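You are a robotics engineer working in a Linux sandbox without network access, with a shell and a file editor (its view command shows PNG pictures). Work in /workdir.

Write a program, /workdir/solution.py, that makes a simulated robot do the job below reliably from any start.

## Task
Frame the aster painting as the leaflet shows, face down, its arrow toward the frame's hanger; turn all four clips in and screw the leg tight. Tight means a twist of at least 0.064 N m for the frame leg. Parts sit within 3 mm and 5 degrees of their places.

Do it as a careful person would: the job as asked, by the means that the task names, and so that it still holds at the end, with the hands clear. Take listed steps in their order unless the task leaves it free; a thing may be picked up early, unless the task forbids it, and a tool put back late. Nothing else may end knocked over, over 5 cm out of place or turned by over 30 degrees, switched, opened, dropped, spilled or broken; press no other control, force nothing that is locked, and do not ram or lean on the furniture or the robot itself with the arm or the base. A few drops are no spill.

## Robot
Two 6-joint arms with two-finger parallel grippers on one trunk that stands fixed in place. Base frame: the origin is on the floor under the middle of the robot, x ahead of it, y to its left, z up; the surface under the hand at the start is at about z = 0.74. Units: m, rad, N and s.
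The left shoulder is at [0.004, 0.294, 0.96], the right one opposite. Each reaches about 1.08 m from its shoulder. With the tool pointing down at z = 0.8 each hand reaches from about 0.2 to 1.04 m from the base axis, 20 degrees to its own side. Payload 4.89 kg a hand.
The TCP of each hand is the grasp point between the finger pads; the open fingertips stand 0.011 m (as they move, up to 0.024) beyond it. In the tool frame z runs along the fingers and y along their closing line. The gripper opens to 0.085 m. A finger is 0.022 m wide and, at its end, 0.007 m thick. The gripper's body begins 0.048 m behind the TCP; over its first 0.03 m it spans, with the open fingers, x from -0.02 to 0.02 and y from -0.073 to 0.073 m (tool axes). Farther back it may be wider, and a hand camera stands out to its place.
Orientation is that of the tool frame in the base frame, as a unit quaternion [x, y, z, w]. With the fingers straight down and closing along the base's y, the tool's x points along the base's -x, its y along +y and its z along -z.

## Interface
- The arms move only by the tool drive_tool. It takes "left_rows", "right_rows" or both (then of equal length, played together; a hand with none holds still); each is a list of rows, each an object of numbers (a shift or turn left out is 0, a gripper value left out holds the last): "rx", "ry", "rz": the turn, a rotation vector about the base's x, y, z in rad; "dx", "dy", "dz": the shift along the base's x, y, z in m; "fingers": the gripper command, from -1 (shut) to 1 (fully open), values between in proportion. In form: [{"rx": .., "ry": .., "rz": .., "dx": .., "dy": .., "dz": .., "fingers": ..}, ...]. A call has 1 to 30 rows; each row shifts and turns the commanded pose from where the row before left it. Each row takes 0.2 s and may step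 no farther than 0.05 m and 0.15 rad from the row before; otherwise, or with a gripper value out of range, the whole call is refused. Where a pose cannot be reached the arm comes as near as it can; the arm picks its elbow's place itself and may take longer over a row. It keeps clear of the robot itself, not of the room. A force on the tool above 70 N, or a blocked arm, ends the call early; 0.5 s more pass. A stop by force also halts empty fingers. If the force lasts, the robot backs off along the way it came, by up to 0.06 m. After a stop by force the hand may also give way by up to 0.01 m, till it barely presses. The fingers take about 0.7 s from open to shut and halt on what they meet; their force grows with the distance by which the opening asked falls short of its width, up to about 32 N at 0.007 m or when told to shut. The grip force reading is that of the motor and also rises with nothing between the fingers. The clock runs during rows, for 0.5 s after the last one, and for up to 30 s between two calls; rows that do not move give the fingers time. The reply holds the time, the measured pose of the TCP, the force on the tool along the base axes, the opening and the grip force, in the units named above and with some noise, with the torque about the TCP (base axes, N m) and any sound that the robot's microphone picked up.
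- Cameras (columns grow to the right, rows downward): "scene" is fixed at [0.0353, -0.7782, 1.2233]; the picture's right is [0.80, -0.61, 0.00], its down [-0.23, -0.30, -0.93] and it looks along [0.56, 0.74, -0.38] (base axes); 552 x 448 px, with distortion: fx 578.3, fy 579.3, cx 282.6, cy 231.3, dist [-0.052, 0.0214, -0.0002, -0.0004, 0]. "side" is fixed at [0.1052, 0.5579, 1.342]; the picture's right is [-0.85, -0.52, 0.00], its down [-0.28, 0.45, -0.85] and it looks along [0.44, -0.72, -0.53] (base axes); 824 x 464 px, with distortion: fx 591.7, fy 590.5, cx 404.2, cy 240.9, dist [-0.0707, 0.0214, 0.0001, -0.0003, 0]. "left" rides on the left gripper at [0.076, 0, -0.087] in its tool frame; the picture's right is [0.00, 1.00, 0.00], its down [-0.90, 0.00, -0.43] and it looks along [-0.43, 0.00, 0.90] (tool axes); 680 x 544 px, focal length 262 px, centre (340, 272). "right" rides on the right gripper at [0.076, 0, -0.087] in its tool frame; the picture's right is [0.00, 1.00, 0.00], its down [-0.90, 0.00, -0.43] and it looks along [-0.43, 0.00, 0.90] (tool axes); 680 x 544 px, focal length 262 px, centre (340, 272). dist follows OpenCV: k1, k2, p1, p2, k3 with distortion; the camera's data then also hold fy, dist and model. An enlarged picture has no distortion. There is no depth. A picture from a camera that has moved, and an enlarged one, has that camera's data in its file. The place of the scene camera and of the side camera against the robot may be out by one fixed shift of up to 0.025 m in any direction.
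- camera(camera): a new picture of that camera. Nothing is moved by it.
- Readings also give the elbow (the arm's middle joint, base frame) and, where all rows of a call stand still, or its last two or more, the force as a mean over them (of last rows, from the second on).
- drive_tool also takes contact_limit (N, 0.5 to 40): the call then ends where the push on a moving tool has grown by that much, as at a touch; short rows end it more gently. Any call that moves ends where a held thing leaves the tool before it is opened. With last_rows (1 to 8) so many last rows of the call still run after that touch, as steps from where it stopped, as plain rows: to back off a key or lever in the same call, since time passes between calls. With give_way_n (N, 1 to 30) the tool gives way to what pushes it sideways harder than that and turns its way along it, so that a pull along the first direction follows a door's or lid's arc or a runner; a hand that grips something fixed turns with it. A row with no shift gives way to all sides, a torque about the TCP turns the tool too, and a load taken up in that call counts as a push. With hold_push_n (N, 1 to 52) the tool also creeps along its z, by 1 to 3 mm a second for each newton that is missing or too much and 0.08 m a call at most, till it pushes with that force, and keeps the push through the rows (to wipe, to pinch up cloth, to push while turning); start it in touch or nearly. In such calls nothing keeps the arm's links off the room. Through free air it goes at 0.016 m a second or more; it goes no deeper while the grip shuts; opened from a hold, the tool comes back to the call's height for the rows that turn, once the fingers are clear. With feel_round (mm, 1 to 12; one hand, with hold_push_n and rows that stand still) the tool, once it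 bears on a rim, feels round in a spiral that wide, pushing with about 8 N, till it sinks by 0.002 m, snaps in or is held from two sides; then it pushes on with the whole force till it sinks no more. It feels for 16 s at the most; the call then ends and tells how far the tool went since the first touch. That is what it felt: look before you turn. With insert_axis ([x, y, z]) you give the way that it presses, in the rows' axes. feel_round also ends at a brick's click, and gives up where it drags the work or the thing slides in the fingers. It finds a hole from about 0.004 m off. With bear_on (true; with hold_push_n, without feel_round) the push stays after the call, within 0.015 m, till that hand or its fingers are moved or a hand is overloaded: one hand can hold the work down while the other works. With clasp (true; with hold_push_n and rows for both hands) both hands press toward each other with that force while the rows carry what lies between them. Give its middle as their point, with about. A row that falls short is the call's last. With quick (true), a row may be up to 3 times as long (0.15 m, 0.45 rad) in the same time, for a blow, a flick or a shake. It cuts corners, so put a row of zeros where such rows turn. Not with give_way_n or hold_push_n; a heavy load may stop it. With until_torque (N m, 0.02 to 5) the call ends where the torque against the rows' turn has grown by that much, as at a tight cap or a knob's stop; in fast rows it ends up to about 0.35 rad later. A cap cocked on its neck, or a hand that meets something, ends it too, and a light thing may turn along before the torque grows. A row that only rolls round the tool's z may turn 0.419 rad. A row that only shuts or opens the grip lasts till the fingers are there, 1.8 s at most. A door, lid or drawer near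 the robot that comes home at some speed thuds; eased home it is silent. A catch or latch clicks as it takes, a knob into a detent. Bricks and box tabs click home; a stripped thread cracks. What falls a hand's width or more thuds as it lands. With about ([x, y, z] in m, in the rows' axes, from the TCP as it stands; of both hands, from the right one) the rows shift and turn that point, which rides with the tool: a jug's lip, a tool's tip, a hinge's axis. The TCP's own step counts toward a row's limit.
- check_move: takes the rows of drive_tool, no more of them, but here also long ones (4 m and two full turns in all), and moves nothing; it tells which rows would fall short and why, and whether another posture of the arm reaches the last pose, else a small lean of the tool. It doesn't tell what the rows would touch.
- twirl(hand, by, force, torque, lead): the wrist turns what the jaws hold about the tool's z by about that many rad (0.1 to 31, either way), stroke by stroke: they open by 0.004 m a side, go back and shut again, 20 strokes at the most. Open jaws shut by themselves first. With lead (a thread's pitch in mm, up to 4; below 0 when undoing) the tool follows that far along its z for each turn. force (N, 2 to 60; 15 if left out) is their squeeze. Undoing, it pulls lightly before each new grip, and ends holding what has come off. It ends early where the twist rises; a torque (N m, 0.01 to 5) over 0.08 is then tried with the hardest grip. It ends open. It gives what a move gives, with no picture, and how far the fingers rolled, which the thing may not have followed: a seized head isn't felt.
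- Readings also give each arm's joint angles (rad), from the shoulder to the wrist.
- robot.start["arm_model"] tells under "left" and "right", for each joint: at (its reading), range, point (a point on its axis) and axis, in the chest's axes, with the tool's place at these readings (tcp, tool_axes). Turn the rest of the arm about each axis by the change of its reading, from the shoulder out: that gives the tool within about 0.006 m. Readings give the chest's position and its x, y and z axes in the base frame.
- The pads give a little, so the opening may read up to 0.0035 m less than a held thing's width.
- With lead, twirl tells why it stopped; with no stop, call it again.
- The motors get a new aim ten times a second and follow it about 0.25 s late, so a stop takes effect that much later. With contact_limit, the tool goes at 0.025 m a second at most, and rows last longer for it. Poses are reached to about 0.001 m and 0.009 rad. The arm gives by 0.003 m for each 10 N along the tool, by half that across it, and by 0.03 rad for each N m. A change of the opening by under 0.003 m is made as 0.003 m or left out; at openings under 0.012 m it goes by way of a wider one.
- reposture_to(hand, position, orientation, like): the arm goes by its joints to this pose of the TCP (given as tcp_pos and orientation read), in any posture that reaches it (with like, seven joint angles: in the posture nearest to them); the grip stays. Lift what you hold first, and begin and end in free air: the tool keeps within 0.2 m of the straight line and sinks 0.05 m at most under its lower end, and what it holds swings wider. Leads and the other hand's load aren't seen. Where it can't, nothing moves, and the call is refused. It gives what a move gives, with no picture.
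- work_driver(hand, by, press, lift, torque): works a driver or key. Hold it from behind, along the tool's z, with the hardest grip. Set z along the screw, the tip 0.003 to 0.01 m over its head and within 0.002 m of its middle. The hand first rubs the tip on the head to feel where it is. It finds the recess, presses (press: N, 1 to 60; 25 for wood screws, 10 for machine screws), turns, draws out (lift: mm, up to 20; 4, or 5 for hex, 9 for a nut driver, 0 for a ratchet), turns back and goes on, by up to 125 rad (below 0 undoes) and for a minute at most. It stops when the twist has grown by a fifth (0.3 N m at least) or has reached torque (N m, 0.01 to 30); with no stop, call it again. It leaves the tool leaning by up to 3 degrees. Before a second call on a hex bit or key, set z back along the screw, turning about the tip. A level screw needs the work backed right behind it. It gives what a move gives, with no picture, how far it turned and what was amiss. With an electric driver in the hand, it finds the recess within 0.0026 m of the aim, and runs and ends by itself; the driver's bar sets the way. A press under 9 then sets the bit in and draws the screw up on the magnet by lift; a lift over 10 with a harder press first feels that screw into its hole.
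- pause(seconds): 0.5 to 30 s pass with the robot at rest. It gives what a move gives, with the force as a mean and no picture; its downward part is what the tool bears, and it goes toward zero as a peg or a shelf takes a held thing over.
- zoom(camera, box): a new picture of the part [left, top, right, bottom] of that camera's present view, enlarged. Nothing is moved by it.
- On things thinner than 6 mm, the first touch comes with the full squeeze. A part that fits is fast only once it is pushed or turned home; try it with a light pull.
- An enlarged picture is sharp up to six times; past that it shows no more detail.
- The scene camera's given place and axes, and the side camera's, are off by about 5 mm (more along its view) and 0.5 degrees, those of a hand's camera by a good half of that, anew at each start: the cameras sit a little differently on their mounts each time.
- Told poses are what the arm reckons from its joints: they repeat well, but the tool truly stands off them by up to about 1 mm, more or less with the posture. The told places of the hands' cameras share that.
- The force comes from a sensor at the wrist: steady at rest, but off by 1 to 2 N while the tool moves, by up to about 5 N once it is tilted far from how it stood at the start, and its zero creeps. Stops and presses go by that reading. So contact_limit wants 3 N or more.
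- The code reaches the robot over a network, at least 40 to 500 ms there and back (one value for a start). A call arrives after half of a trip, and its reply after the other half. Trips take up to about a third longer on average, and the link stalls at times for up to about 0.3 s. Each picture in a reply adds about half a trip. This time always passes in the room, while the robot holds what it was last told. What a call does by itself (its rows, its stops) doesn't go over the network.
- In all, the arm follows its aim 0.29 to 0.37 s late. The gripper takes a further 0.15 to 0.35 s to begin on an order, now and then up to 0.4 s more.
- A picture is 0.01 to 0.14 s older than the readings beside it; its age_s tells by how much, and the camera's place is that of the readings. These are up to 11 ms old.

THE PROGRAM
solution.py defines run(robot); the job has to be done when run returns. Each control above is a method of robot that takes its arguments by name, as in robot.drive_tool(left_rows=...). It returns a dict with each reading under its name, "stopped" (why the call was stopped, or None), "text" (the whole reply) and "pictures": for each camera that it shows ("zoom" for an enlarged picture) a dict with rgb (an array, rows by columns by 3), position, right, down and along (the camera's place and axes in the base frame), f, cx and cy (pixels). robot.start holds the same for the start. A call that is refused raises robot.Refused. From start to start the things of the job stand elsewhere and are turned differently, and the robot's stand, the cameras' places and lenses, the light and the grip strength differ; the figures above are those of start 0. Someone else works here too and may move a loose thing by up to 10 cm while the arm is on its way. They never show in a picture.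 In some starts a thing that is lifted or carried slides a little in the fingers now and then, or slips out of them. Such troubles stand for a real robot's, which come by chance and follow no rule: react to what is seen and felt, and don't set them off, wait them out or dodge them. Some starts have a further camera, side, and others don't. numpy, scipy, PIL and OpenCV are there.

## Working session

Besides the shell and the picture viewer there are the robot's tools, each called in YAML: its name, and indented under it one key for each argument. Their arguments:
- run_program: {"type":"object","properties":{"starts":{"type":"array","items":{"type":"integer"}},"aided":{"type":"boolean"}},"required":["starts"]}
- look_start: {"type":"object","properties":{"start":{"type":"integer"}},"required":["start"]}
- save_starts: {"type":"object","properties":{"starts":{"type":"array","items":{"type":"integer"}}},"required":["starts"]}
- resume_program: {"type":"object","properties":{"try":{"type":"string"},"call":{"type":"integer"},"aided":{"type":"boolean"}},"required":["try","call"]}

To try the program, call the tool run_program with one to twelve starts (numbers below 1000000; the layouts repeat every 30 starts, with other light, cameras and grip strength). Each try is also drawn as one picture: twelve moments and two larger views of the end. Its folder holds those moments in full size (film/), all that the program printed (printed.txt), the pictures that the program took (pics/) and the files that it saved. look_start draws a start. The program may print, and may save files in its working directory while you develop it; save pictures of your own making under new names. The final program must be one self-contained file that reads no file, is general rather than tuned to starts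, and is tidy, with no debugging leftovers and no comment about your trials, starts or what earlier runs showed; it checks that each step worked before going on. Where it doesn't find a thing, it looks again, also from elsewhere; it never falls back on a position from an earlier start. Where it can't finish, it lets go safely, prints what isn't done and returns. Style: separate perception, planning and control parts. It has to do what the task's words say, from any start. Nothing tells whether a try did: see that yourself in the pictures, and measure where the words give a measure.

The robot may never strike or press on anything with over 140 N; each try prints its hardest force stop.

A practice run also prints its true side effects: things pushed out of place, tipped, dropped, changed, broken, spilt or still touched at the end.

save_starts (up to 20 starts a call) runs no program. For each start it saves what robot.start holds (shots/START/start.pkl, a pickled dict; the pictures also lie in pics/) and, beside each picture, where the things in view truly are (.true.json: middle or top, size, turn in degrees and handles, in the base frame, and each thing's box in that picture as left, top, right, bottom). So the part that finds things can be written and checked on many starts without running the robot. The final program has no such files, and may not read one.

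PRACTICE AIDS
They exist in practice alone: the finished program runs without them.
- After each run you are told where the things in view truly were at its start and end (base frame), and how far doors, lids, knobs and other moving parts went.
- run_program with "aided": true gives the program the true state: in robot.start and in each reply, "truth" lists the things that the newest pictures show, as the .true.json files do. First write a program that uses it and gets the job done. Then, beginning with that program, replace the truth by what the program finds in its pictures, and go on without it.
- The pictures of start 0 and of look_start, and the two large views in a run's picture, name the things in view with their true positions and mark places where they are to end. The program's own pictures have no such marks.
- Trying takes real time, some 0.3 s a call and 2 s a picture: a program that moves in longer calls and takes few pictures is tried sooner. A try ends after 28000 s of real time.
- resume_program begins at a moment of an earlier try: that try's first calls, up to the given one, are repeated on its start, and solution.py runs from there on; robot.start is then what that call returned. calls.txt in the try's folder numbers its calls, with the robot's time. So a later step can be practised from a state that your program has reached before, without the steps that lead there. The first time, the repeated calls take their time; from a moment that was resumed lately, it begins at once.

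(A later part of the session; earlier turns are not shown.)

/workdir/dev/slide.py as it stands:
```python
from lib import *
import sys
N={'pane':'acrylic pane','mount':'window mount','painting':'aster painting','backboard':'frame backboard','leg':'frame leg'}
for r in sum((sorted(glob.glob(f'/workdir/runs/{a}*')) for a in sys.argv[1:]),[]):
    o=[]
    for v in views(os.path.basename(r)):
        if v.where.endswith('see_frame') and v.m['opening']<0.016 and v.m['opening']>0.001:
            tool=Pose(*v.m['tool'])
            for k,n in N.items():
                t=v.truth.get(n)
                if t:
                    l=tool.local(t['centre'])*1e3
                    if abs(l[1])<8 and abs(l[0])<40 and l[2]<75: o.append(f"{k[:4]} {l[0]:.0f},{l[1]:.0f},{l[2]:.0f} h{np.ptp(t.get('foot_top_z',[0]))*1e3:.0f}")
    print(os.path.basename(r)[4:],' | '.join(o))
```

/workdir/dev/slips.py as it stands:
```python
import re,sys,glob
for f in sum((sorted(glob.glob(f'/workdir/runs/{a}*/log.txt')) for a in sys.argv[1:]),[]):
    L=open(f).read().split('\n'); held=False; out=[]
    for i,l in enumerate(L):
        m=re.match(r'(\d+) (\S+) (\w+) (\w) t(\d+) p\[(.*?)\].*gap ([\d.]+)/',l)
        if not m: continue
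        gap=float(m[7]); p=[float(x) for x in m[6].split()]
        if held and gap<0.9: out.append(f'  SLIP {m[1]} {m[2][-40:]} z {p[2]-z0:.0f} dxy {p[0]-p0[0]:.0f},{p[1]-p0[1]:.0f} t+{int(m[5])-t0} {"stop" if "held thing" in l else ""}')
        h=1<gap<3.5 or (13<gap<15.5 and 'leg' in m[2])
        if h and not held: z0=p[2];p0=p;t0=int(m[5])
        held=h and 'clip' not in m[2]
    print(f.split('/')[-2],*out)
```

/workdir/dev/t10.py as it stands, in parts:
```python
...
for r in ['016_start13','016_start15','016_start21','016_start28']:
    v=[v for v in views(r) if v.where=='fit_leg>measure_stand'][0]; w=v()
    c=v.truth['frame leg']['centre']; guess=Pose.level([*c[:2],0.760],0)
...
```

run_program:
  starts: [208,213,214,215,216,217,218,219,220,221,222,223]
  aided: true

```text
start 208: the program ran to its end; ended at 648 s after 252 calls; force stops 0; side effects: none; picture: runs/025_start208/film.png
truly, at the start (base frame, m): acrylic pane middle [0.345, -0.325, 0.799], turned -90.0 degrees; window mount middle [0.48, 0.155, 0.799], turned -90.0 degrees; aster painting middle [0.48, -0.325, 0.799], turned -90.0 degrees; frame backboard middle [0.341, 0.155, 0.799], turned -90.0 degrees; frame leg middle [0.31, -0.155, 0.788], turned -90.0 degrees; left turn clip middle [0.452, -0.002, 0.767], turned to 0.0 degrees (shut 0.0, open 90.0); far turn clip middle [0.508, -0.053, 0.767], turned to 0.0 degrees (shut 0.0, open 90.0); picture frame leaflet middle [0.692, -0.125, 0.873], turned -90.0 degrees; picture frame middle [0.45, -0.085, 0.757], turned -90.0 degrees; picture frame drawing board middle [0.42, -0.085, 0.75], turned -90.0 degrees; near turn clip middle [0.392, -0.133, 0.767], turned to 0.0 degrees (shut 0.0, open 90.0); right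 turn clip middle [0.448, -0.168, 0.767], turned to 0.0 degrees (shut 0.0, open 90.0)
truly, at the end (base frame, m): acrylic pane middle [0.451, -0.084, 0.755], turned -90.0 degrees; window mount middle [0.45, -0.083, 0.757], turned -90.0 degrees; aster painting middle [0.45, -0.083, 0.759], turned -90.0 degrees; frame backboard middle [0.45, -0.083, 0.764], turned -91.0 degrees; frame leg middle [0.476, -0.083, 0.797], turned -91.0 degrees; right turn clip middle [0.458, -0.156, 0.767], turned to 89.7 degrees (shut 0.0, open 90.0); left turn clip middle [0.442, -0.011, 0.767], turned to 90.2 degrees (shut 0.0, open 90.0); near turn clip middle [0.402, -0.121, 0.767], turned to 90.0 degrees (shut 0.0, open 90.0); far turn clip middle [0.498, -0.042, 0.767], turned to 90.2 degrees (shut 0.0, open 90.0)
truly, parts that move: left turn clip turns from 0 (shut) to 90 (open) degrees: 0 at the start, 0 to 90.2 on the way, 90.2 at the end; far turn clip turns from 0 (shut) to 90 (open) degrees: 0 at the start, 0 to 90.2 on the way, 90.2 at the end; near turn clip turns from 0 (shut) to 90 (open) degrees: 0 at the start, 0 to 90 on the way, 90 at the end; right turn clip turns from 0 (shut) to 90 (open) degrees: 0 at the start, 0 to 89.7 on the way, 89.7 at the end
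The leg has taken a twist of 0.12 N m.
The painting is framed, the clips are turned in and the leg is tight.

start 213: the program ran to its end; ended at 667 s after 256 calls; force stops 0; side effects: none; picture: runs/025_start213/film.png
truly, at the start (base frame, m): acrylic pane middle [0.295, -0.225, 0.799], turned -90.0 degrees; window mount middle [0.43, 0.255, 0.799], turned -90.0 degrees; aster painting middle [0.43, -0.225, 0.799], turned -90.0 degrees; frame backboard middle [0.291, 0.255, 0.799], turned -90.0 degrees; frame leg middle [0.26, -0.055, 0.788], turned -90.0 degrees; picture frame leaflet middle [0.657, 0.018, 0.873], turned -87.0 degrees; far turn clip middle [0.458, 0.047, 0.767], turned to 0.0 degrees (shut 0.0, open 90.0); left turn clip middle [0.402, 0.098, 0.767], turned to 0.0 degrees (shut 0.0, open 90.0); right turn clip middle [0.398, -0.068, 0.767], turned to 0.0 degrees (shut 0.0, open 90.0); picture frame middle [0.4, 0.015, 0.757], turned -90.0 degrees; picture frame drawing board middle [0.37, 0.015, 0.75], turned -90.0 degrees; light switch rocker middle [0.986, 0.35, 1.143], turned to 7.0 degrees (shut -7.0, open 7.0); near turn clip middle [0.342, -0.033, 0.767], turned to 0.0 degrees (shut 0.0, open 90.0)
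truly, at the end (base frame, m): window mount middle [0.396, 0.023, 0.757], turned -89.0 degrees; frame backboard middle [0.396, 0.022, 0.764], turned -90.0 degrees; frame leg middle [0.422, 0.023, 0.797], turned -92.0 degrees; left turn clip middle [0.387, 0.095, 0.767], turned to 90.1 degrees (shut 0.0, open 90.0); right turn clip middle [0.405, -0.05, 0.767], turned to 92.4 degrees (shut 0.0, open 90.0); near turn clip middle [0.349, -0.016, 0.767], turned to 90.0 degrees (shut 0.0, open 90.0); far turn clip middle [0.443, 0.065, 0.767], turned to 89.6 degrees (shut 0.0, open 90.0)
truly, parts that move: far turn clip turns from 0 (shut) to 90 (open) degrees: 0 at the start, 0 to 89.6 on the way, 89.6 at the end; left turn clip turns from 0 (shut) to 90 (open) degrees: 0 at the start, 0 to 90.2 on the way, 90.1 at the end; right turn clip turns from 0 (shut) to 90 (open) degrees: 0 at the start, 0 to 92.4 on the way, 92.4 at the end; light switch rocker turns from -7 (shut) to 7 (open) degrees: 7 at the start, 7 to 7 on the way, 7 at the end; near turn clip turns from 0 (shut) to 90 (open) degrees: 0 at the start, 0 to 90 on the way, 90 at the end
The leg has taken a twist of 0.12 N m.
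The painting is framed, the clips are turned in and the leg is tight.

start 214: the program ran to its end; ended at 678 s after 252 calls; force stops 0; side effects: none; picture: runs/025_start214/film.png
truly, at the start (base frame, m): acrylic pane middle [0.295, -0.225, 0.799], turned -90.0 degrees; window mount middle [0.43, 0.255, 0.799], turned -90.0 degrees; aster painting middle [0.43, -0.225, 0.799], turned -90.0 degrees; frame backboard middle [0.291, 0.255, 0.799], turned -90.0 degrees; frame leg middle [0.26, -0.055, 0.788], turned -90.0 degrees; picture frame leaflet middle [0.676, -0.047, 0.873], turned -95.0 degrees; far turn clip middle [0.458, 0.047, 0.767], turned to 0.0 degrees (shut 0.0, open 90.0); left turn clip middle [0.402, 0.098, 0.767], turned to 0.0 degrees (shut 0.0, open 90.0); right turn clip middle [0.398, -0.068, 0.767], turned to 0.0 degrees (shut 0.0, open 90.0); picture frame middle [0.4, 0.015, 0.757], turned -90.0 degrees; near turn clip middle [0.342, -0.033, 0.767], turned to 0.0 degrees (shut 0.0, open 90.0); picture frame drawing board middle [0.37, 0.015, 0.75], turned -90.0 degrees
truly, at the end (base frame, m): acrylic pane middle [0.394, 0.019, 0.755], turned -89.0 degrees; window mount middle [0.393, 0.018, 0.757], turned -89.0 degrees; aster painting middle [0.394, 0.019, 0.759], turned -89.0 degrees; frame backboard middle [0.394, 0.019, 0.764], turned -90.0 degrees; frame leg middle [0.42, 0.019, 0.797], turned -92.0 degrees; left turn clip middle [0.384, 0.091, 0.767], turned to 90.4 degrees (shut 0.0, open 90.0); right turn clip middle [0.403, -0.054, 0.767], turned to 92.1 degrees (shut 0.0, open 90.0); near turn clip middle [0.347, -0.02, 0.767], turned to 90.3 degrees (shut 0.0, open 90.0); far turn clip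 middle [0.44, 0.062, 0.767], turned to 90.3 degrees (shut 0.0, open 90.0)
truly, parts that move: far turn clip turns from 0 (shut) to 90 (open) degrees: 0 at the start, 0 to 90.3 on the way, 90.3 at the end; left turn clip turns from 0 (shut) to 90 (open) degrees: 0 at the start, 0 to 90.4 on the way, 90.4 at the end; right turn clip turns from 0 (shut) to 90 (open) degrees: 0 at the start, 0 to 92.1 on the way, 92.1 at the end; near turn clip turns from 0 (shut) to 90 (open) degrees: 0 at the start, 0 to 90.3 on the way, 90.3 at the end
The leg has taken a twist of 0.12 N m.
The painting is framed, the clips are turned in and the leg is tight.

start 215: the program ran to its end; ended at 634 s after 252 calls; force stops 0; side effects: none; picture: runs/025_start215/film.png
truly, at the start (base frame, m): acrylic pane middle [0.295, -0.225, 0.799], turned -90.0 degrees; window mount middle [0.43, 0.255, 0.799], turned -90.0 degrees; aster painting middle [0.43, -0.225, 0.799], turned -90.0 degrees; frame backboard middle [0.291, 0.255, 0.799], turned -90.0 degrees; frame leg middle [0.26, -0.055, 0.788], turned -90.0 degrees; picture frame leaflet middle [0.642, 0.012, 0.873], turned -90.0 degrees; left turn clip middle [0.402, 0.098, 0.767], turned to 0.0 degrees (shut 0.0, open 90.0); far turn clip middle [0.458, 0.047, 0.767], turned to 0.0 degrees (shut 0.0, open 90.0); picture frame middle [0.4, 0.015, 0.757], turned -90.0 degrees; right turn clip middle [0.398, -0.068, 0.767], turned to 0.0 degrees (shut 0.0, open 90.0); picture frame drawing board middle [0.37, 0.015, 0.75], turned -90.0 degrees; near turn clip middle [0.342, -0.033, 0.767], turned to 0.0 degrees (shut 0.0, open 90.0)
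truly, at the end (base frame, m): acrylic pane middle [0.405, 0.017, 0.755], turned -91.0 degrees; window mount middle [0.404, 0.017, 0.757], turned -91.0 degrees; aster painting middle [0.404, 0.017, 0.759], turned -91.0 degrees; frame backboard middle [0.404, 0.017, 0.764], turned -91.0 degrees; frame leg middle [0.43, 0.017, 0.797], turned -90.0 degrees; left turn clip middle [0.397, 0.09, 0.767], turned to 89.5 degrees (shut 0.0, open 90.0); right turn clip middle [0.412, -0.056, 0.767], turned to 90.4 degrees (shut 0.0, open 90.0); near turn clip middle [0.356, -0.021, 0.767], turned to 89.6 degrees (shut 0.0, open 90.0); far turn clip middle [0.452, 0.059, 0.767], turned to 90.0 degrees (shut 0.0, open 90.0)
truly, parts that move: left turn clip turns from 0 (shut) to 90 (open) degrees: 0 at the start, 0 to 89.5 on the way, 89.5 at the end; far turn clip turns from 0 (shut) to 90 (open) degrees: 0 at the start, 0 to 90 on the way, 90 at the end; right turn clip turns from 0 (shut) to 90 (open) degrees: 0 at the start, 0 to 90.4 on the way, 90.4 at the end; near turn clip turns from 0 (shut) to 90 (open) degrees: 0 at the start, 0 to 89.7 on the way, 89.6 at the end
The leg has taken a twist of 0.12 N m.
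The painting is framed, the clips are turned in and the leg is tight.

start 216: the program ran to its end; ended at 677 s after 250 calls; force stops 0; side effects: none; picture: runs/025_start216/film.png
truly, at the start (base frame, m): acrylic pane middle [0.295, -0.225, 0.799], turned -90.0 degrees; window mount middle [0.43, 0.255, 0.799], turned -90.0 degrees; aster painting middle [0.43, -0.225, 0.799], turned -90.0 degrees; frame backboard middle [0.291, 0.255, 0.799], turned -90.0 degrees; frame leg middle [0.26, -0.055, 0.788], turned -90.0 degrees; picture frame leaflet middle [0.669, 0.026, 0.873], turned -84.0 degrees; far turn clip middle [0.458, 0.047, 0.767], turned to 0.0 degrees (shut 0.0, open 90.0); left turn clip middle [0.402, 0.098, 0.767], turned to 0.0 degrees (shut 0.0, open 90.0); picture frame middle [0.4, 0.015, 0.757], turned -90.0 degrees; right turn clip middle [0.398, -0.068, 0.767], turned to 0.0 degrees (shut 0.0, open 90.0); picture frame drawing board middle [0.37, 0.015, 0.75], turned -90.0 degrees
truly, at the end (base frame, m): acrylic pane middle [0.4, 0.011, 0.755], turned -91.0 degrees; window mount middle [0.399, 0.012, 0.757], turned -91.0 degrees; aster painting middle [0.399, 0.012, 0.759], turned -91.0 degrees; frame backboard middle [0.4, 0.012, 0.764], turned -91.0 degrees; frame leg middle [0.426, 0.011, 0.797], turned -91.0 degrees; right turn clip middle [0.407, -0.061, 0.767], turned to 89.9 degrees (shut 0.0, open 90.0); left turn clip middle [0.392, 0.084, 0.767], turned to 90.1 degrees (shut 0.0, open 90.0); near turn clip middle [0.352, -0.026, 0.767], turned to 90.1 degrees (shut 0.0, open 90.0); far turn clip middle [0.447, 0.053, 0.767], turned to 89.9 degrees (shut 0.0, open 90.0)
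truly, parts that move: far turn clip turns from 0 (shut) to 90 (open) degrees: 0 at the start, 0 to 90.1 on the way, 89.9 at the end; left turn clip turns from 0 (shut) to 90 (open) degrees: 0 at the start, 0 to 90.1 on the way, 90.1 at the end; right turn clip turns from 0 (shut) to 90 (open) degrees: 0 at the start, 0 to 89.9 on the way, 89.9 at the end; near turn clip turns from 0 (shut) to 90 (open) degrees: 0 at the start, 0 to 90.2 on the way, 90.1 at the end
The leg has taken a twist of 0.12 N m.
The painting is framed, the clips are turned in and the leg is tight.

start 217: the program ran to its end; ended at 642 s after 250 calls; force stops 0; side effects: none; picture: runs/025_start217/film.png
truly, at the start (base frame, m): acrylic pane middle [0.395, -0.225, 0.799], turned -90.0 degrees; window mount middle [0.53, 0.255, 0.799], turned -90.0 degrees; aster painting middle [0.53, -0.225, 0.799], turned -90.0 degrees; frame backboard middle [0.391, 0.255, 0.799], turned -90.0 degrees; frame leg middle [0.36, -0.055, 0.788], turned -90.0 degrees; right turn clip middle [0.498, -0.068, 0.767], turned to 0.0 degrees (shut 0.0, open 90.0); left turn clip middle [0.502, 0.098, 0.767], turned to 0.0 degrees (shut 0.0, open 90.0); picture frame leaflet middle [0.784, -0.068, 0.873], turned -78.0 degrees; near turn clip middle [0.442, -0.033, 0.767], turned to 0.0 degrees (shut 0.0, open 90.0); far turn clip middle [0.558, 0.047, 0.767], turned to 0.0 degrees (shut 0.0, open 90.0); picture frame middle [0.5, 0.015, 0.757], turned -90.0 degrees; picture frame drawing board middle [0.47, 0.015, 0.75], turned -90.0 degrees
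truly, at the end (base frame, m): acrylic pane middle [0.5, 0.019, 0.755], turned -90.0 degrees; window mount middle [0.5, 0.019, 0.757], turned -90.0 degrees; aster painting middle [0.5, 0.02, 0.759], turned -90.0 degrees; frame backboard middle [0.5, 0.019, 0.764], turned -90.0 degrees; frame leg middle [0.526, 0.019, 0.797], turned -71.0 degrees; left turn clip middle [0.491, 0.092, 0.767], turned to 90.0 degrees (shut 0.0, open 90.0); right turn clip middle [0.508, -0.053, 0.767], turned to 90.1 degrees (shut 0.0, open 90.0); near turn clip middle [0.452, -0.019, 0.767], turned to 89.4 degrees (shut 0.0, open 90.0); far turn clip middle [0.547, 0.062, 0.767], turned to 90.1 degrees (shut 0.0, open 90.0)
truly, parts that move: right turn clip turns from 0 (shut) to 90 (open) degrees: 0 at the start, 0 to 90.1 on the way, 90.1 at the end; left turn clip turns from 0 (shut) to 90 (open) degrees: 0 at the start, 0 to 90 on the way, 90 at the end; near turn clip turns from 0 (shut) to 90 (open) degrees: 0 at the start, 0 to 89.4 on the way, 89.4 at the end; far turn clip turns from 0 (shut) to 90 (open) degrees: 0 at the start, 0 to 90.1 on the way, 90.1 at the end
The leg has taken a twist of 0.12 N m.
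The painting is framed, the clips are turned in and the leg is tight.

start 218: the program ran to its end; ended at 637 s after 250 calls; force stops 0; side effects: none; picture: runs/025_start218/film.png
truly, at the start (base frame, m): acrylic pane middle [0.395, -0.225, 0.799], turned -90.0 degrees; window mount middle [0.53, 0.255, 0.799], turned -90.0 degrees; aster painting middle [0.53, -0.225, 0.799], turned -90.0 degrees; frame backboard middle [0.391, 0.255, 0.799], turned -90.0 degrees; frame leg middle [0.36, -0.055, 0.788], turned -90.0 degrees; picture frame leaflet middle [0.79, 0.077, 0.873], turned -76.0 degrees; left turn clip middle [0.502, 0.098, 0.767], turned to 0.0 degrees (shut 0.0, open 90.0); far turn clip middle [0.558, 0.047, 0.767], turned to 0.0 degrees (shut 0.0, open 90.0); right turn clip middle [0.498, -0.068, 0.767], turned to 0.0 degrees (shut 0.0, open 90.0); picture frame middle [0.5, 0.015, 0.757], turned -90.0 degrees; light switch rocker middle [1.085, 0.35, 1.143], turned to 7.0 degrees (shut -7.0, open 7.0)
truly, at the end (base frame, m): acrylic pane middle [0.5, 0.013, 0.755], turned -89.0 degrees; window mount middle [0.5, 0.013, 0.757], turned -90.0 degrees; aster painting middle [0.5, 0.013, 0.759], turned -90.0 degrees; frame backboard middle [0.5, 0.013, 0.764], turned -90.0 degrees; frame leg middle [0.526, 0.013, 0.797], turned -91.0 degrees; left turn clip middle [0.491, 0.085, 0.767], turned to 89.9 degrees (shut 0.0, open 90.0); right turn clip middle [0.509, -0.06, 0.767], turned to 90.4 degrees (shut 0.0, open 90.0); near turn clip middle [0.453, -0.026, 0.767], turned to 89.8 degrees (shut 0.0, open 90.0); far turn clip middle [0.547, 0.055, 0.767], turned to 89.7 degrees (shut 0.0, open 90.0)
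truly, parts that move: left turn clip turns from 0 (shut) to 90 (open) degrees: 0 at the start, 0 to 89.9 on the way, 89.9 at the end; far turn clip turns from 0 (shut) to 90 (open) degrees: 0 at the start, 0 to 89.7 on the way, 89.7 at the end; right turn clip turns from 0 (shut) to 90 (open) degrees: 0 at the start, 0 to 90.4 on the way, 90.4 at the end; light switch rocker turns from -7 (shut) to 7 (open) degrees: 7 at the start, 7 to 7 on the way, 7 at the end; near turn clip turns from 0 (shut) to 90 (open) degrees: 0 at the start, 0 to 89.8 on the way, 89.8 at the end
The leg has taken a twist of 0.12 N m.
The painting is framed, the clips are turned in and the leg is tight.

start 219: the program ran to its end; ended at 618 s after 251 calls; force stops 0; side effects: none; picture: runs/025_start219/film.png
truly, at the start (base frame, m): acrylic pane middle [0.295, -0.225, 0.799], turned -90.0 degrees; window mount middle [0.43, 0.255, 0.799], turned -90.0 degrees; aster painting middle [0.43, -0.225, 0.799], turned -90.0 degrees; frame backboard middle [0.291, 0.255, 0.799], turned -90.0 degrees; frame leg middle [0.26, -0.055, 0.788], turned -90.0 degrees; picture frame leaflet middle [0.681, 0.052, 0.873], turned -85.0 degrees; left turn clip middle [0.402, 0.098, 0.767], turned to 0.0 degrees (shut 0.0, open 90.0); far turn clip middle [0.458, 0.047, 0.767], turned to 0.0 degrees (shut 0.0, open 90.0); right turn clip middle [0.398, -0.068, 0.767], turned to 0.0 degrees (shut 0.0, open 90.0); picture frame middle [0.4, 0.015, 0.757], turned -90.0 degrees; near turn clip middle [0.342, -0.033, 0.767], turned to 0.0 degrees (shut 0.0, open 90.0); picture frame drawing board middle [0.37, 0.015, 0.75], turned -90.0 degrees
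truly, at the end (base frame, m): acrylic pane middle [0.396, 0.011, 0.755], turned -91.0 degrees; window mount middle [0.396, 0.012, 0.757], turned -91.0 degrees; aster painting middle [0.396, 0.011, 0.759], turned -91.0 degrees; frame backboard middle [0.396, 0.012, 0.764], turned -91.0 degrees; frame leg middle [0.422, 0.011, 0.797], turned -91.0 degrees; right turn clip middle [0.403, -0.061, 0.767], turned to 89.5 degrees (shut 0.0, open 90.0); left turn clip middle [0.39, 0.084, 0.767], turned to 89.8 degrees (shut 0.0, open 90.0); near turn clip middle [0.348, -0.026, 0.767], turned to 90.5 degrees (shut 0.0, open 90.0); far turn clip middle [0.445, 0.052, 0.767], turned to 90.1 degrees (shut 0.0, open 90.0)
truly, parts that move: left turn clip turns from 0 (shut) to 90 (open) degrees: 0 at the start, 0 to 89.8 on the way, 89.8 at the end; far turn clip turns from 0 (shut) to 90 (open) degrees: 0 at the start, 0 to 90.1 on the way, 90.1 at the end; right turn clip turns from 0 (shut) to 90 (open) degrees: 0 at the start, 0 to 89.5 on the way, 89.5 at the end; near turn clip turns from 0 (shut) to 90 (open) degrees: 0 at the start, 0 to 90.5 on the way, 90.5 at the end
The leg has taken a twist of 0.12 N m.
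The painting is framed, the clips are turned in and the leg is tight.

start 220: the program ran to its end; ended at 667 s after 253 calls; force stops 0; side effects: none; picture: runs/025_start220/film.png
truly, at the start (base frame, m): acrylic pane middle [0.345, -0.325, 0.799], turned -90.0 degrees; window mount middle [0.48, 0.155, 0.799], turned -90.0 degrees; aster painting middle [0.48, -0.325, 0.799], turned -90.0 degrees; frame backboard middle [0.341, 0.155, 0.799], turned -90.0 degrees; frame leg middle [0.31, -0.155, 0.788], turned -90.0 degrees; left turn clip middle [0.452, -0.002, 0.767], turned to 0.0 degrees (shut 0.0, open 90.0); far turn clip middle [0.508, -0.053, 0.767], turned to 0.0 degrees (shut 0.0, open 90.0); picture frame leaflet middle [0.731, -0.086, 0.873], turned -90.0 degrees; picture frame middle [0.45, -0.085, 0.757], turned -90.0 degrees; picture frame drawing board middle [0.42, -0.085, 0.75], turned -90.0 degrees; right turn clip middle [0.448, -0.168, 0.767], turned to 0.0 degrees (shut 0.0, open 90.0); near turn clip middle [0.392, -0.133, 0.767], turned to 0.0 degrees (shut 0.0, open 90.0)
truly, at the end (base frame, m): acrylic pane middle [0.449, -0.079, 0.755], turned -92.0 degrees; window mount middle [0.449, -0.078, 0.757], turned -92.0 degrees; aster painting middle [0.449, -0.079, 0.759], turned -92.0 degrees; frame backboard middle [0.45, -0.079, 0.764], turned -92.0 degrees; frame leg middle [0.476, -0.08, 0.797], turned -92.0 degrees; left turn clip middle [0.444, -0.006, 0.767], turned to 89.6 degrees (shut 0.0, open 90.0); right turn clip middle [0.456, -0.152, 0.767], turned to 90.0 degrees (shut 0.0, open 90.0); near turn clip middle [0.401, -0.116, 0.767], turned to 89.8 degrees (shut 0.0, open 90.0);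 far turn clip middle [0.498, -0.038, 0.767], turned to 89.6 degrees (shut 0.0, open 90.0)
truly, parts that move: left turn clip turns from 0 (shut) to 90 (open) degrees: 0 at the start, 0 to 89.6 on the way, 89.6 at the end; far turn clip turns from 0 (shut) to 90 (open) degrees: 0 at the start, 0 to 89.8 on the way, 89.6 at the end; right turn clip turns from 0 (shut) to 90 (open) degrees: 0 at the start, 0 to 90 on the way, 90 at the end; near turn clip turns from 0 (shut) to 90 (open) degrees: 0 at the start, 0 to 89.8 on the way, 89.8 at the end
The leg has taken a twist of 0.12 N m.
The painting is framed, the clips are turned in and the leg is tight.

start 221: the program ran to its end; ended at 637 s after 251 calls; force stops 0; side effects: none; picture: runs/025_start221/film.png
truly, at the start (base frame, m): acrylic pane middle [0.395, -0.125, 0.799], turned -90.0 degrees; window mount middle [0.53, 0.355, 0.799], turned -90.0 degrees; aster painting middle [0.53, -0.125, 0.799], turned -90.0 degrees; frame backboard middle [0.391, 0.355, 0.799], turned -90.0 degrees; frame leg middle [0.36, 0.045, 0.788], turned -90.0 degrees; picture frame leaflet middle [0.78, 0.175, 0.873], turned -83.0 degrees; left turn clip middle [0.502, 0.198, 0.767], turned to 0.0 degrees (shut 0.0, open 90.0); right turn clip middle [0.497, 0.032, 0.767], turned to 0.0 degrees (shut 0.0, open 90.0); far turn clip middle [0.558, 0.147, 0.767], turned to 0.0 degrees (shut 0.0, open 90.0); near turn clip middle [0.442, 0.067, 0.767], turned to 0.0 degrees (shut 0.0, open 90.0); picture frame middle [0.5, 0.115, 0.757], turned -90.0 degrees; picture frame drawing board middle [0.47, 0.115, 0.75], turned -90.0 degrees
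truly, at the end (base frame, m): acrylic pane middle [0.498, 0.117, 0.755], turned -91.0 degrees; window mount middle [0.498, 0.118, 0.757], turned -91.0 degrees; aster painting middle [0.498, 0.118, 0.759], turned -91.0 degrees; frame backboard middle [0.498, 0.118, 0.764], turned -91.0 degrees; frame leg middle [0.524, 0.117, 0.797], turned -91.0 degrees; left turn clip middle [0.491, 0.19, 0.767], turned to 89.8 degrees (shut 0.0, open 90.0); right turn clip middle [0.505, 0.045, 0.767], turned to 89.6 degrees (shut 0.0, open 90.0); near turn clip middle [0.45, 0.08, 0.767], turned to 89.9 degrees (shut 0.0, open 90.0); far turn clip middle [0.546, 0.159, 0.767], turned to 89.9 degrees (shut 0.0, open 90.0)
truly, parts that move: left turn clip turns from 0 (shut) to 90 (open) degrees: 0 at the start, 0 to 89.8 on the way, 89.8 at the end; right turn clip turns from 0 (shut) to 90 (open) degrees: 0 at the start, 0 to 89.6 on the way, 89.6 at the end; far turn clip turns from 0 (shut) to 90 (open) degrees: 0 at the start, 0 to 89.9 on the way, 89.9 at the end; near turn clip turns from 0 (shut) to 90 (open) degrees: 0 at the start, 0 to 89.9 on the way, 89.9 at the end
The leg has taken a twist of 0.12 N m.
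The painting is framed, the clips are turned in and the leg is tight.

start 222: the program ran to its end; ended at 619 s after 251 calls; force stops 0; side effects: none; picture: runs/025_start222/film.png
truly, at the start (base frame, m): acrylic pane middle [0.295, -0.175, 0.799], turned -90.0 degrees; window mount middle [0.43, 0.305, 0.799], turned -90.0 degrees; aster painting middle [0.43, -0.175, 0.799], turned -90.0 degrees; frame backboard middle [0.291, 0.305, 0.799], turned -90.0 degrees; frame leg middle [0.26, -0.005, 0.788], turned -90.0 degrees; picture frame leaflet middle [0.68, 0.116, 0.873], turned -101.0 degrees; right turn clip middle [0.398, -0.018, 0.767], turned to 0.0 degrees (shut 0.0, open 90.0); far turn clip middle [0.458, 0.097, 0.767], turned to 0.0 degrees (shut 0.0, open 90.0); near turn clip middle [0.342, 0.017, 0.767], turned to 0.0 degrees (shut 0.0, open 90.0); picture frame middle [0.4, 0.065, 0.757], turned -90.0 degrees; picture frame drawing board middle [0.37, 0.065, 0.75], turned -90.0 degrees; left turn clip middle [0.402, 0.148, 0.767], turned to 0.0 degrees (shut 0.0, open 90.0)
truly, at the end (base frame, m): acrylic pane middle [0.4, 0.062, 0.755], turned -90.0 degrees; window mount middle [0.4, 0.063, 0.757], turned -90.0 degrees; aster painting middle [0.4, 0.063, 0.759], turned -90.0 degrees; frame backboard middle [0.401, 0.062, 0.764], turned -90.0 degrees; frame leg middle [0.427, 0.062, 0.797], turned -90.0 degrees; left turn clip middle [0.392, 0.135, 0.767], turned to 90.0 degrees (shut 0.0, open 90.0); right turn clip middle [0.409, -0.01, 0.767], turned to 89.7 degrees (shut 0.0, open 90.0); near turn clip middle [0.353, 0.024, 0.767], turned to 90.1 degrees (shut 0.0, open 90.0); far turn clip middle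 [0.448, 0.104, 0.767], turned to 89.7 degrees (shut 0.0, open 90.0)
truly, parts that move: right turn clip turns from 0 (shut) to 90 (open) degrees: 0 at the start, 0 to 89.7 on the way, 89.7 at the end; far turn clip turns from 0 (shut) to 90 (open) degrees: 0 at the start, 0 to 89.9 on the way, 89.7 at the end; near turn clip turns from 0 (shut) to 90 (open) degrees: 0 at the start, 0 to 90.1 on the way, 90.1 at the end; left turn clip turns from 0 (shut) to 90 (open) degrees: 0 at the start, 0 to 90 on the way, 90 at the end
The leg has taken a twist of 0.12 N m.
The painting is framed, the clips are turned in and the leg is tight.

start 223: the program ran to its end; ended at 669 s after 251 calls; force stops 0; side effects: none; picture: runs/025_start223/film.png
truly, at the start (base frame, m): acrylic pane middle [0.345, -0.225, 0.799], turned -90.0 degrees; window mount middle [0.48, 0.255, 0.799], turned -90.0 degrees; aster painting middle [0.48, -0.225, 0.799], turned -90.0 degrees; frame backboard middle [0.341, 0.255, 0.799], turned -90.0 degrees; frame leg middle [0.31, -0.055, 0.788], turned -90.0 degrees; picture frame leaflet middle [0.699, 0.122, 0.873], turned -91.0 degrees; right turn clip middle [0.448, -0.068, 0.767], turned to 0.0 degrees (shut 0.0, open 90.0); far turn clip middle [0.508, 0.047, 0.767], turned to 0.0 degrees (shut 0.0, open 90.0); picture frame middle [0.45, 0.015, 0.757], turned -90.0 degrees; near turn clip middle [0.392, -0.033, 0.767], turned to 0.0 degrees (shut 0.0, open 90.0); left turn clip middle [0.452, 0.098, 0.767], turned to 0.0 degrees (shut 0.0, open 90.0); picture frame drawing board middle [0.42, 0.015, 0.75], turned -90.0 degrees
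truly, at the end (base frame, m): acrylic pane middle [0.449, 0.015, 0.755], turned -89.0 degrees; window mount middle [0.448, 0.014, 0.757], turned -90.0 degrees; aster painting middle [0.449, 0.014, 0.759], turned -90.0 degrees; frame backboard middle [0.449, 0.015, 0.764], turned -90.0 degrees; frame leg middle [0.475, 0.015, 0.797], turned -93.0 degrees; left turn clip middle [0.44, 0.087, 0.767], turned to 90.0 degrees (shut 0.0, open 90.0); right turn clip middle [0.457, -0.058, 0.767], turned to 90.2 degrees (shut 0.0, open 90.0); near turn clip middle [0.401, -0.024, 0.767], turned to 90.4 degrees (shut 0.0, open 90.0); far turn clip middle [0.496, 0.057, 0.767], turned to 90.1 degrees (shut 0.0, open 90.0); picture frame leaflet middle [0.699, 0.122, 0.873], turned -91.0 degrees
truly, parts that move: right turn clip turns from 0 (shut) to 90 (open) degrees: 0 at the start, 0 to 90.3 on the way, 90.2 at the end; far turn clip turns from 0 (shut) to 90 (open) degrees: 0 at the start, 0 to 90.1 on the way, 90.1 at the end; near turn clip turns from 0 (shut) to 90 (open) degrees: 0 at the start, 0 to 90.4 on the way, 90.4 at the end; left turn clip turns from 0 (shut) to 90 (open) degrees: 0 at the start, 0 to 90 on the way, 90 at the end
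The leg has taken a twist of 0.12 N m.
The painting is framed, the clips are turned in and the leg is tight.
```

```bash
cd /workdir; grep -E "fit_leg|frame leg|= height" runs/025_start217/log.txt | sed -E 's/stopped in row.*changed.*/TOUCH/; s/<genexpr>>//; s/fit_leg>//' | cut -c1-220| tail -24; grep -h twirl runs/025*/log.txt | grep stopped | sed -E 's/.*q7 ([^ ]*) .*rolled: ([0-9.]*) . strokes: ([0-9]*).*/\1 \2 \3/' | tr '\n' '|'; python3 dev/slips.py 025 | grep -v '^025_start[0-9]*$'; cd dev; python3 slide.py 025
```

```text
227 take_leg>measure_stand camer
228 take_leg>pick drive r t510 p[360.2 -56.5 853.5] F[-0.3, 0.5, -0.5] M[-0.1, -0.03, -0.02] gap 36.9/0 q7 0.6
229 take_leg>pick drive r t513 p[360.  -56.4 813.1] F[0.0, 1.0, -0.4] M[-0.16, -0.01, -0.02] gap 36.9/0 q7 0.6
230 take_leg>pick drive r t514 p[360.  -56.2 813.2] F[0.2, 2.0, -0.1] M[-0.15, 0.02, -0.01] gap 14.8/35 q7 0.6
231 take_leg>pick drive r t516 p[359.8 -56.3 833.6] F[-0.1, 1.1, -1.7] M[-0.17, -0.03, -0.04] gap 14.8/35 q7 0.6
232 enter_stud>see_frame><lambda>>carry drive r t519 p[499.4  18.3 859.9] F[-0.3, 0.4, -0.8] M[-0.07, -0.04, -0.04] gap 14.8/35 q7 0.6
233 enter_stud>see_frame camer
      T frame leg [0.5, 0.018, 0.836] -70.0 0
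234 enter_stud drive r t525 p[499.6  18.5 820. ] F[-0.1, 1.1, 0.4] M[-0.16, -0.07, -0.01] gap 14.8/36 q7 0.6 || TOUCH
235 enter_stud drive r t526 p[499.7  18.5 820. ] F[-0.2, 1.2, 0.4] M[-0.18, -0.05, -0.02] gap 14.8/35 q7 0.6 || TOUCH
236 enter_stud drive r t528 p[525.1  18.5 828.9] F[-0.9, 0.6, -1.3] M[-0.11, -0.12, -0.02] gap 14.8/34 q7 0.5
237 enter_stud drive r t531 p[525.2  18.8 823.5] F[-0.2, 0.5, 0.6] M[-0.07, -0.08, -0.01] gap 14.8/35 q7 0.5 || TOUCH
238 enter_stud drive r t532 p[525.3  18.9 823.6] F[-0.5, 0.3, 0.4] M[-0.05, -0.12, -0.01] gap 14.8/35 q7 0.5 || TOUCH
239 tighten twirl r t584 p[526.1  18.8 822.1] F[-0.4, 1.0, -1.1] M[-0.15, -0.05, -0.02] gap 22.4/0 q7 0.6 || fingers rolled: 12.566 | strokes: 6
240 tighten twirl r t622 p[525.5  19.6 823.5] F[0.2, 0.9, -0.7] M[-0.12, 0.03, -0.01] gap 22.4/0 q7 -0.3 || fingers rolled: 6.161 | strokes: 5 | stopped: the twist at the wrist rose to the torque asked for
241 tighten drive r t623 p[525.6  19.6 823.5] F[0.2, 1.1, -0.7] M[-0.11, 0.03, -0.04] gap 14.8/35 q7 -0.3
242 tighten drive r t626 p[526.3  19.6 823.6] F[1.1, 1.1, -0.8] M[-0.14, 0.02, 0.11] gap 14.8/35 q7 -0.0
243 tighten drive r t627 p[526.3  19.6 823.6] F[0.1, 1.0, -1.1] M[-0.16, 0.02, -0.03] gap 37.6/0 q7 -0.0
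244 tighten drive r t629 p[526.1  19.  865.4] F[-0.7, 1.0, -1.2] M[-0.15, -0.09, -0.04] gap 37.6/0 q7 -0.0
245 tighten drive r t631 p[525.7  19.7 863. ] F[-0.2, 1.0, -0.4] M[-0.14, -0.02, 0.01] gap 0.0/28 q7 0.5
246 tighten drive r t634 p[526.2  19.9 854.7] F[0.2, 0.5, 0.8] M[-0.1, 0.03, 0.0] gap 0.0/29 q7 0.5 || TOUCH
247 tighten drive r t635 p[526.3  20.  854.7] F[0.2, 0.6, 0.8] M[-0.1, 0.07, -0.01] gap 0.0/25 q7 0.5 || TOUCH
    = height 0.8310
248 tighten drive r t636 p[526.2  19.7 864.6] F[-0.4, 0.4, -0.7] M[-0.07, -0.07, -0.03] gap 0.0/28 q7 0.5
-0.1 6.336 5|-0.2 6.021 5|-1.3 5.899 6|-0.2 6.475 5|-0.0 6.388 5|-0.3 6.161 5|-0.3 6.126 5|-0.1 6.475 5|-0.2 6.353 5|-0.2 6.423 5|-0.1 6.423 5|-0.0 6.161 5|start208 pane -1,-0,42 h102 | moun 1,-0,41 h103 | pain 1,1,43 h102 | back 26,-3,43 h103 | leg -1,1,25 h67
start213 pane 0,-0,49 h102 | moun 1,0,49 h104 | pain -1,-0,43 h102 | back 24,-3,42 h103 | leg 0,-1,25 h67
start214 pane 1,-0,44 h104 | moun 2,1,43 h103 | pain 3,-1,43 h103 | back 26,-3,42 h102 | leg -1,0,26 h67
start215 pane -0,0,42 h102 | moun -2,-0,42 h102 | pain -1,1,43 h103 | back 24,-3,44 h103 | leg 1,0,26 h67
start216 pane 2,0,44 h103 | moun 2,0,43 h103 | pain -0,-0,42 h104 | back 25,-3,43 h103 | leg 1,-0,24 h67
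start217 pane -1,-0,41 h103 | moun 1,-0,44 h103 | pain -2,0,42 h103 | back 25,-4,43 h103 | leg -1,-0,24 h67
start218 pane -1,-0,43 h102 | moun 0,0,43 h102 | pain -2,0,42 h102 | back 24,-3,43 h102 | leg 1,-0,25 h67
start219 pane 0,-1,42 h103 | moun -1,0,43 h102 | pain 3,-1,42 h102 | back 26,-3,42 h102 | leg -1,-1,25 h68
start220 pane -0,0,48 h103 | moun -1,0,43 h103 | pain -1,0,44 h102 | back 26,-3,42 h103 | leg -0,-0,25 h67
start221 pane -0,1,43 h103 | moun -1,-0,44 h103 | pain -1,-1,43 h103 | back 25,-4,44 h102 | leg -0,0,25 h67
start222 pane -1,0,43 h102 | moun 1,0,44 h104 | pain -3,0,42 h102 | back 24,-3,44 h102 | leg -2,0,25 h67
start223 pane 2,-0,44 h102 | moun 0,0,62 h102 | pain 4,-0,47 h104 | back 25,-3,43 h103 | leg -0,-1,25 h67
```

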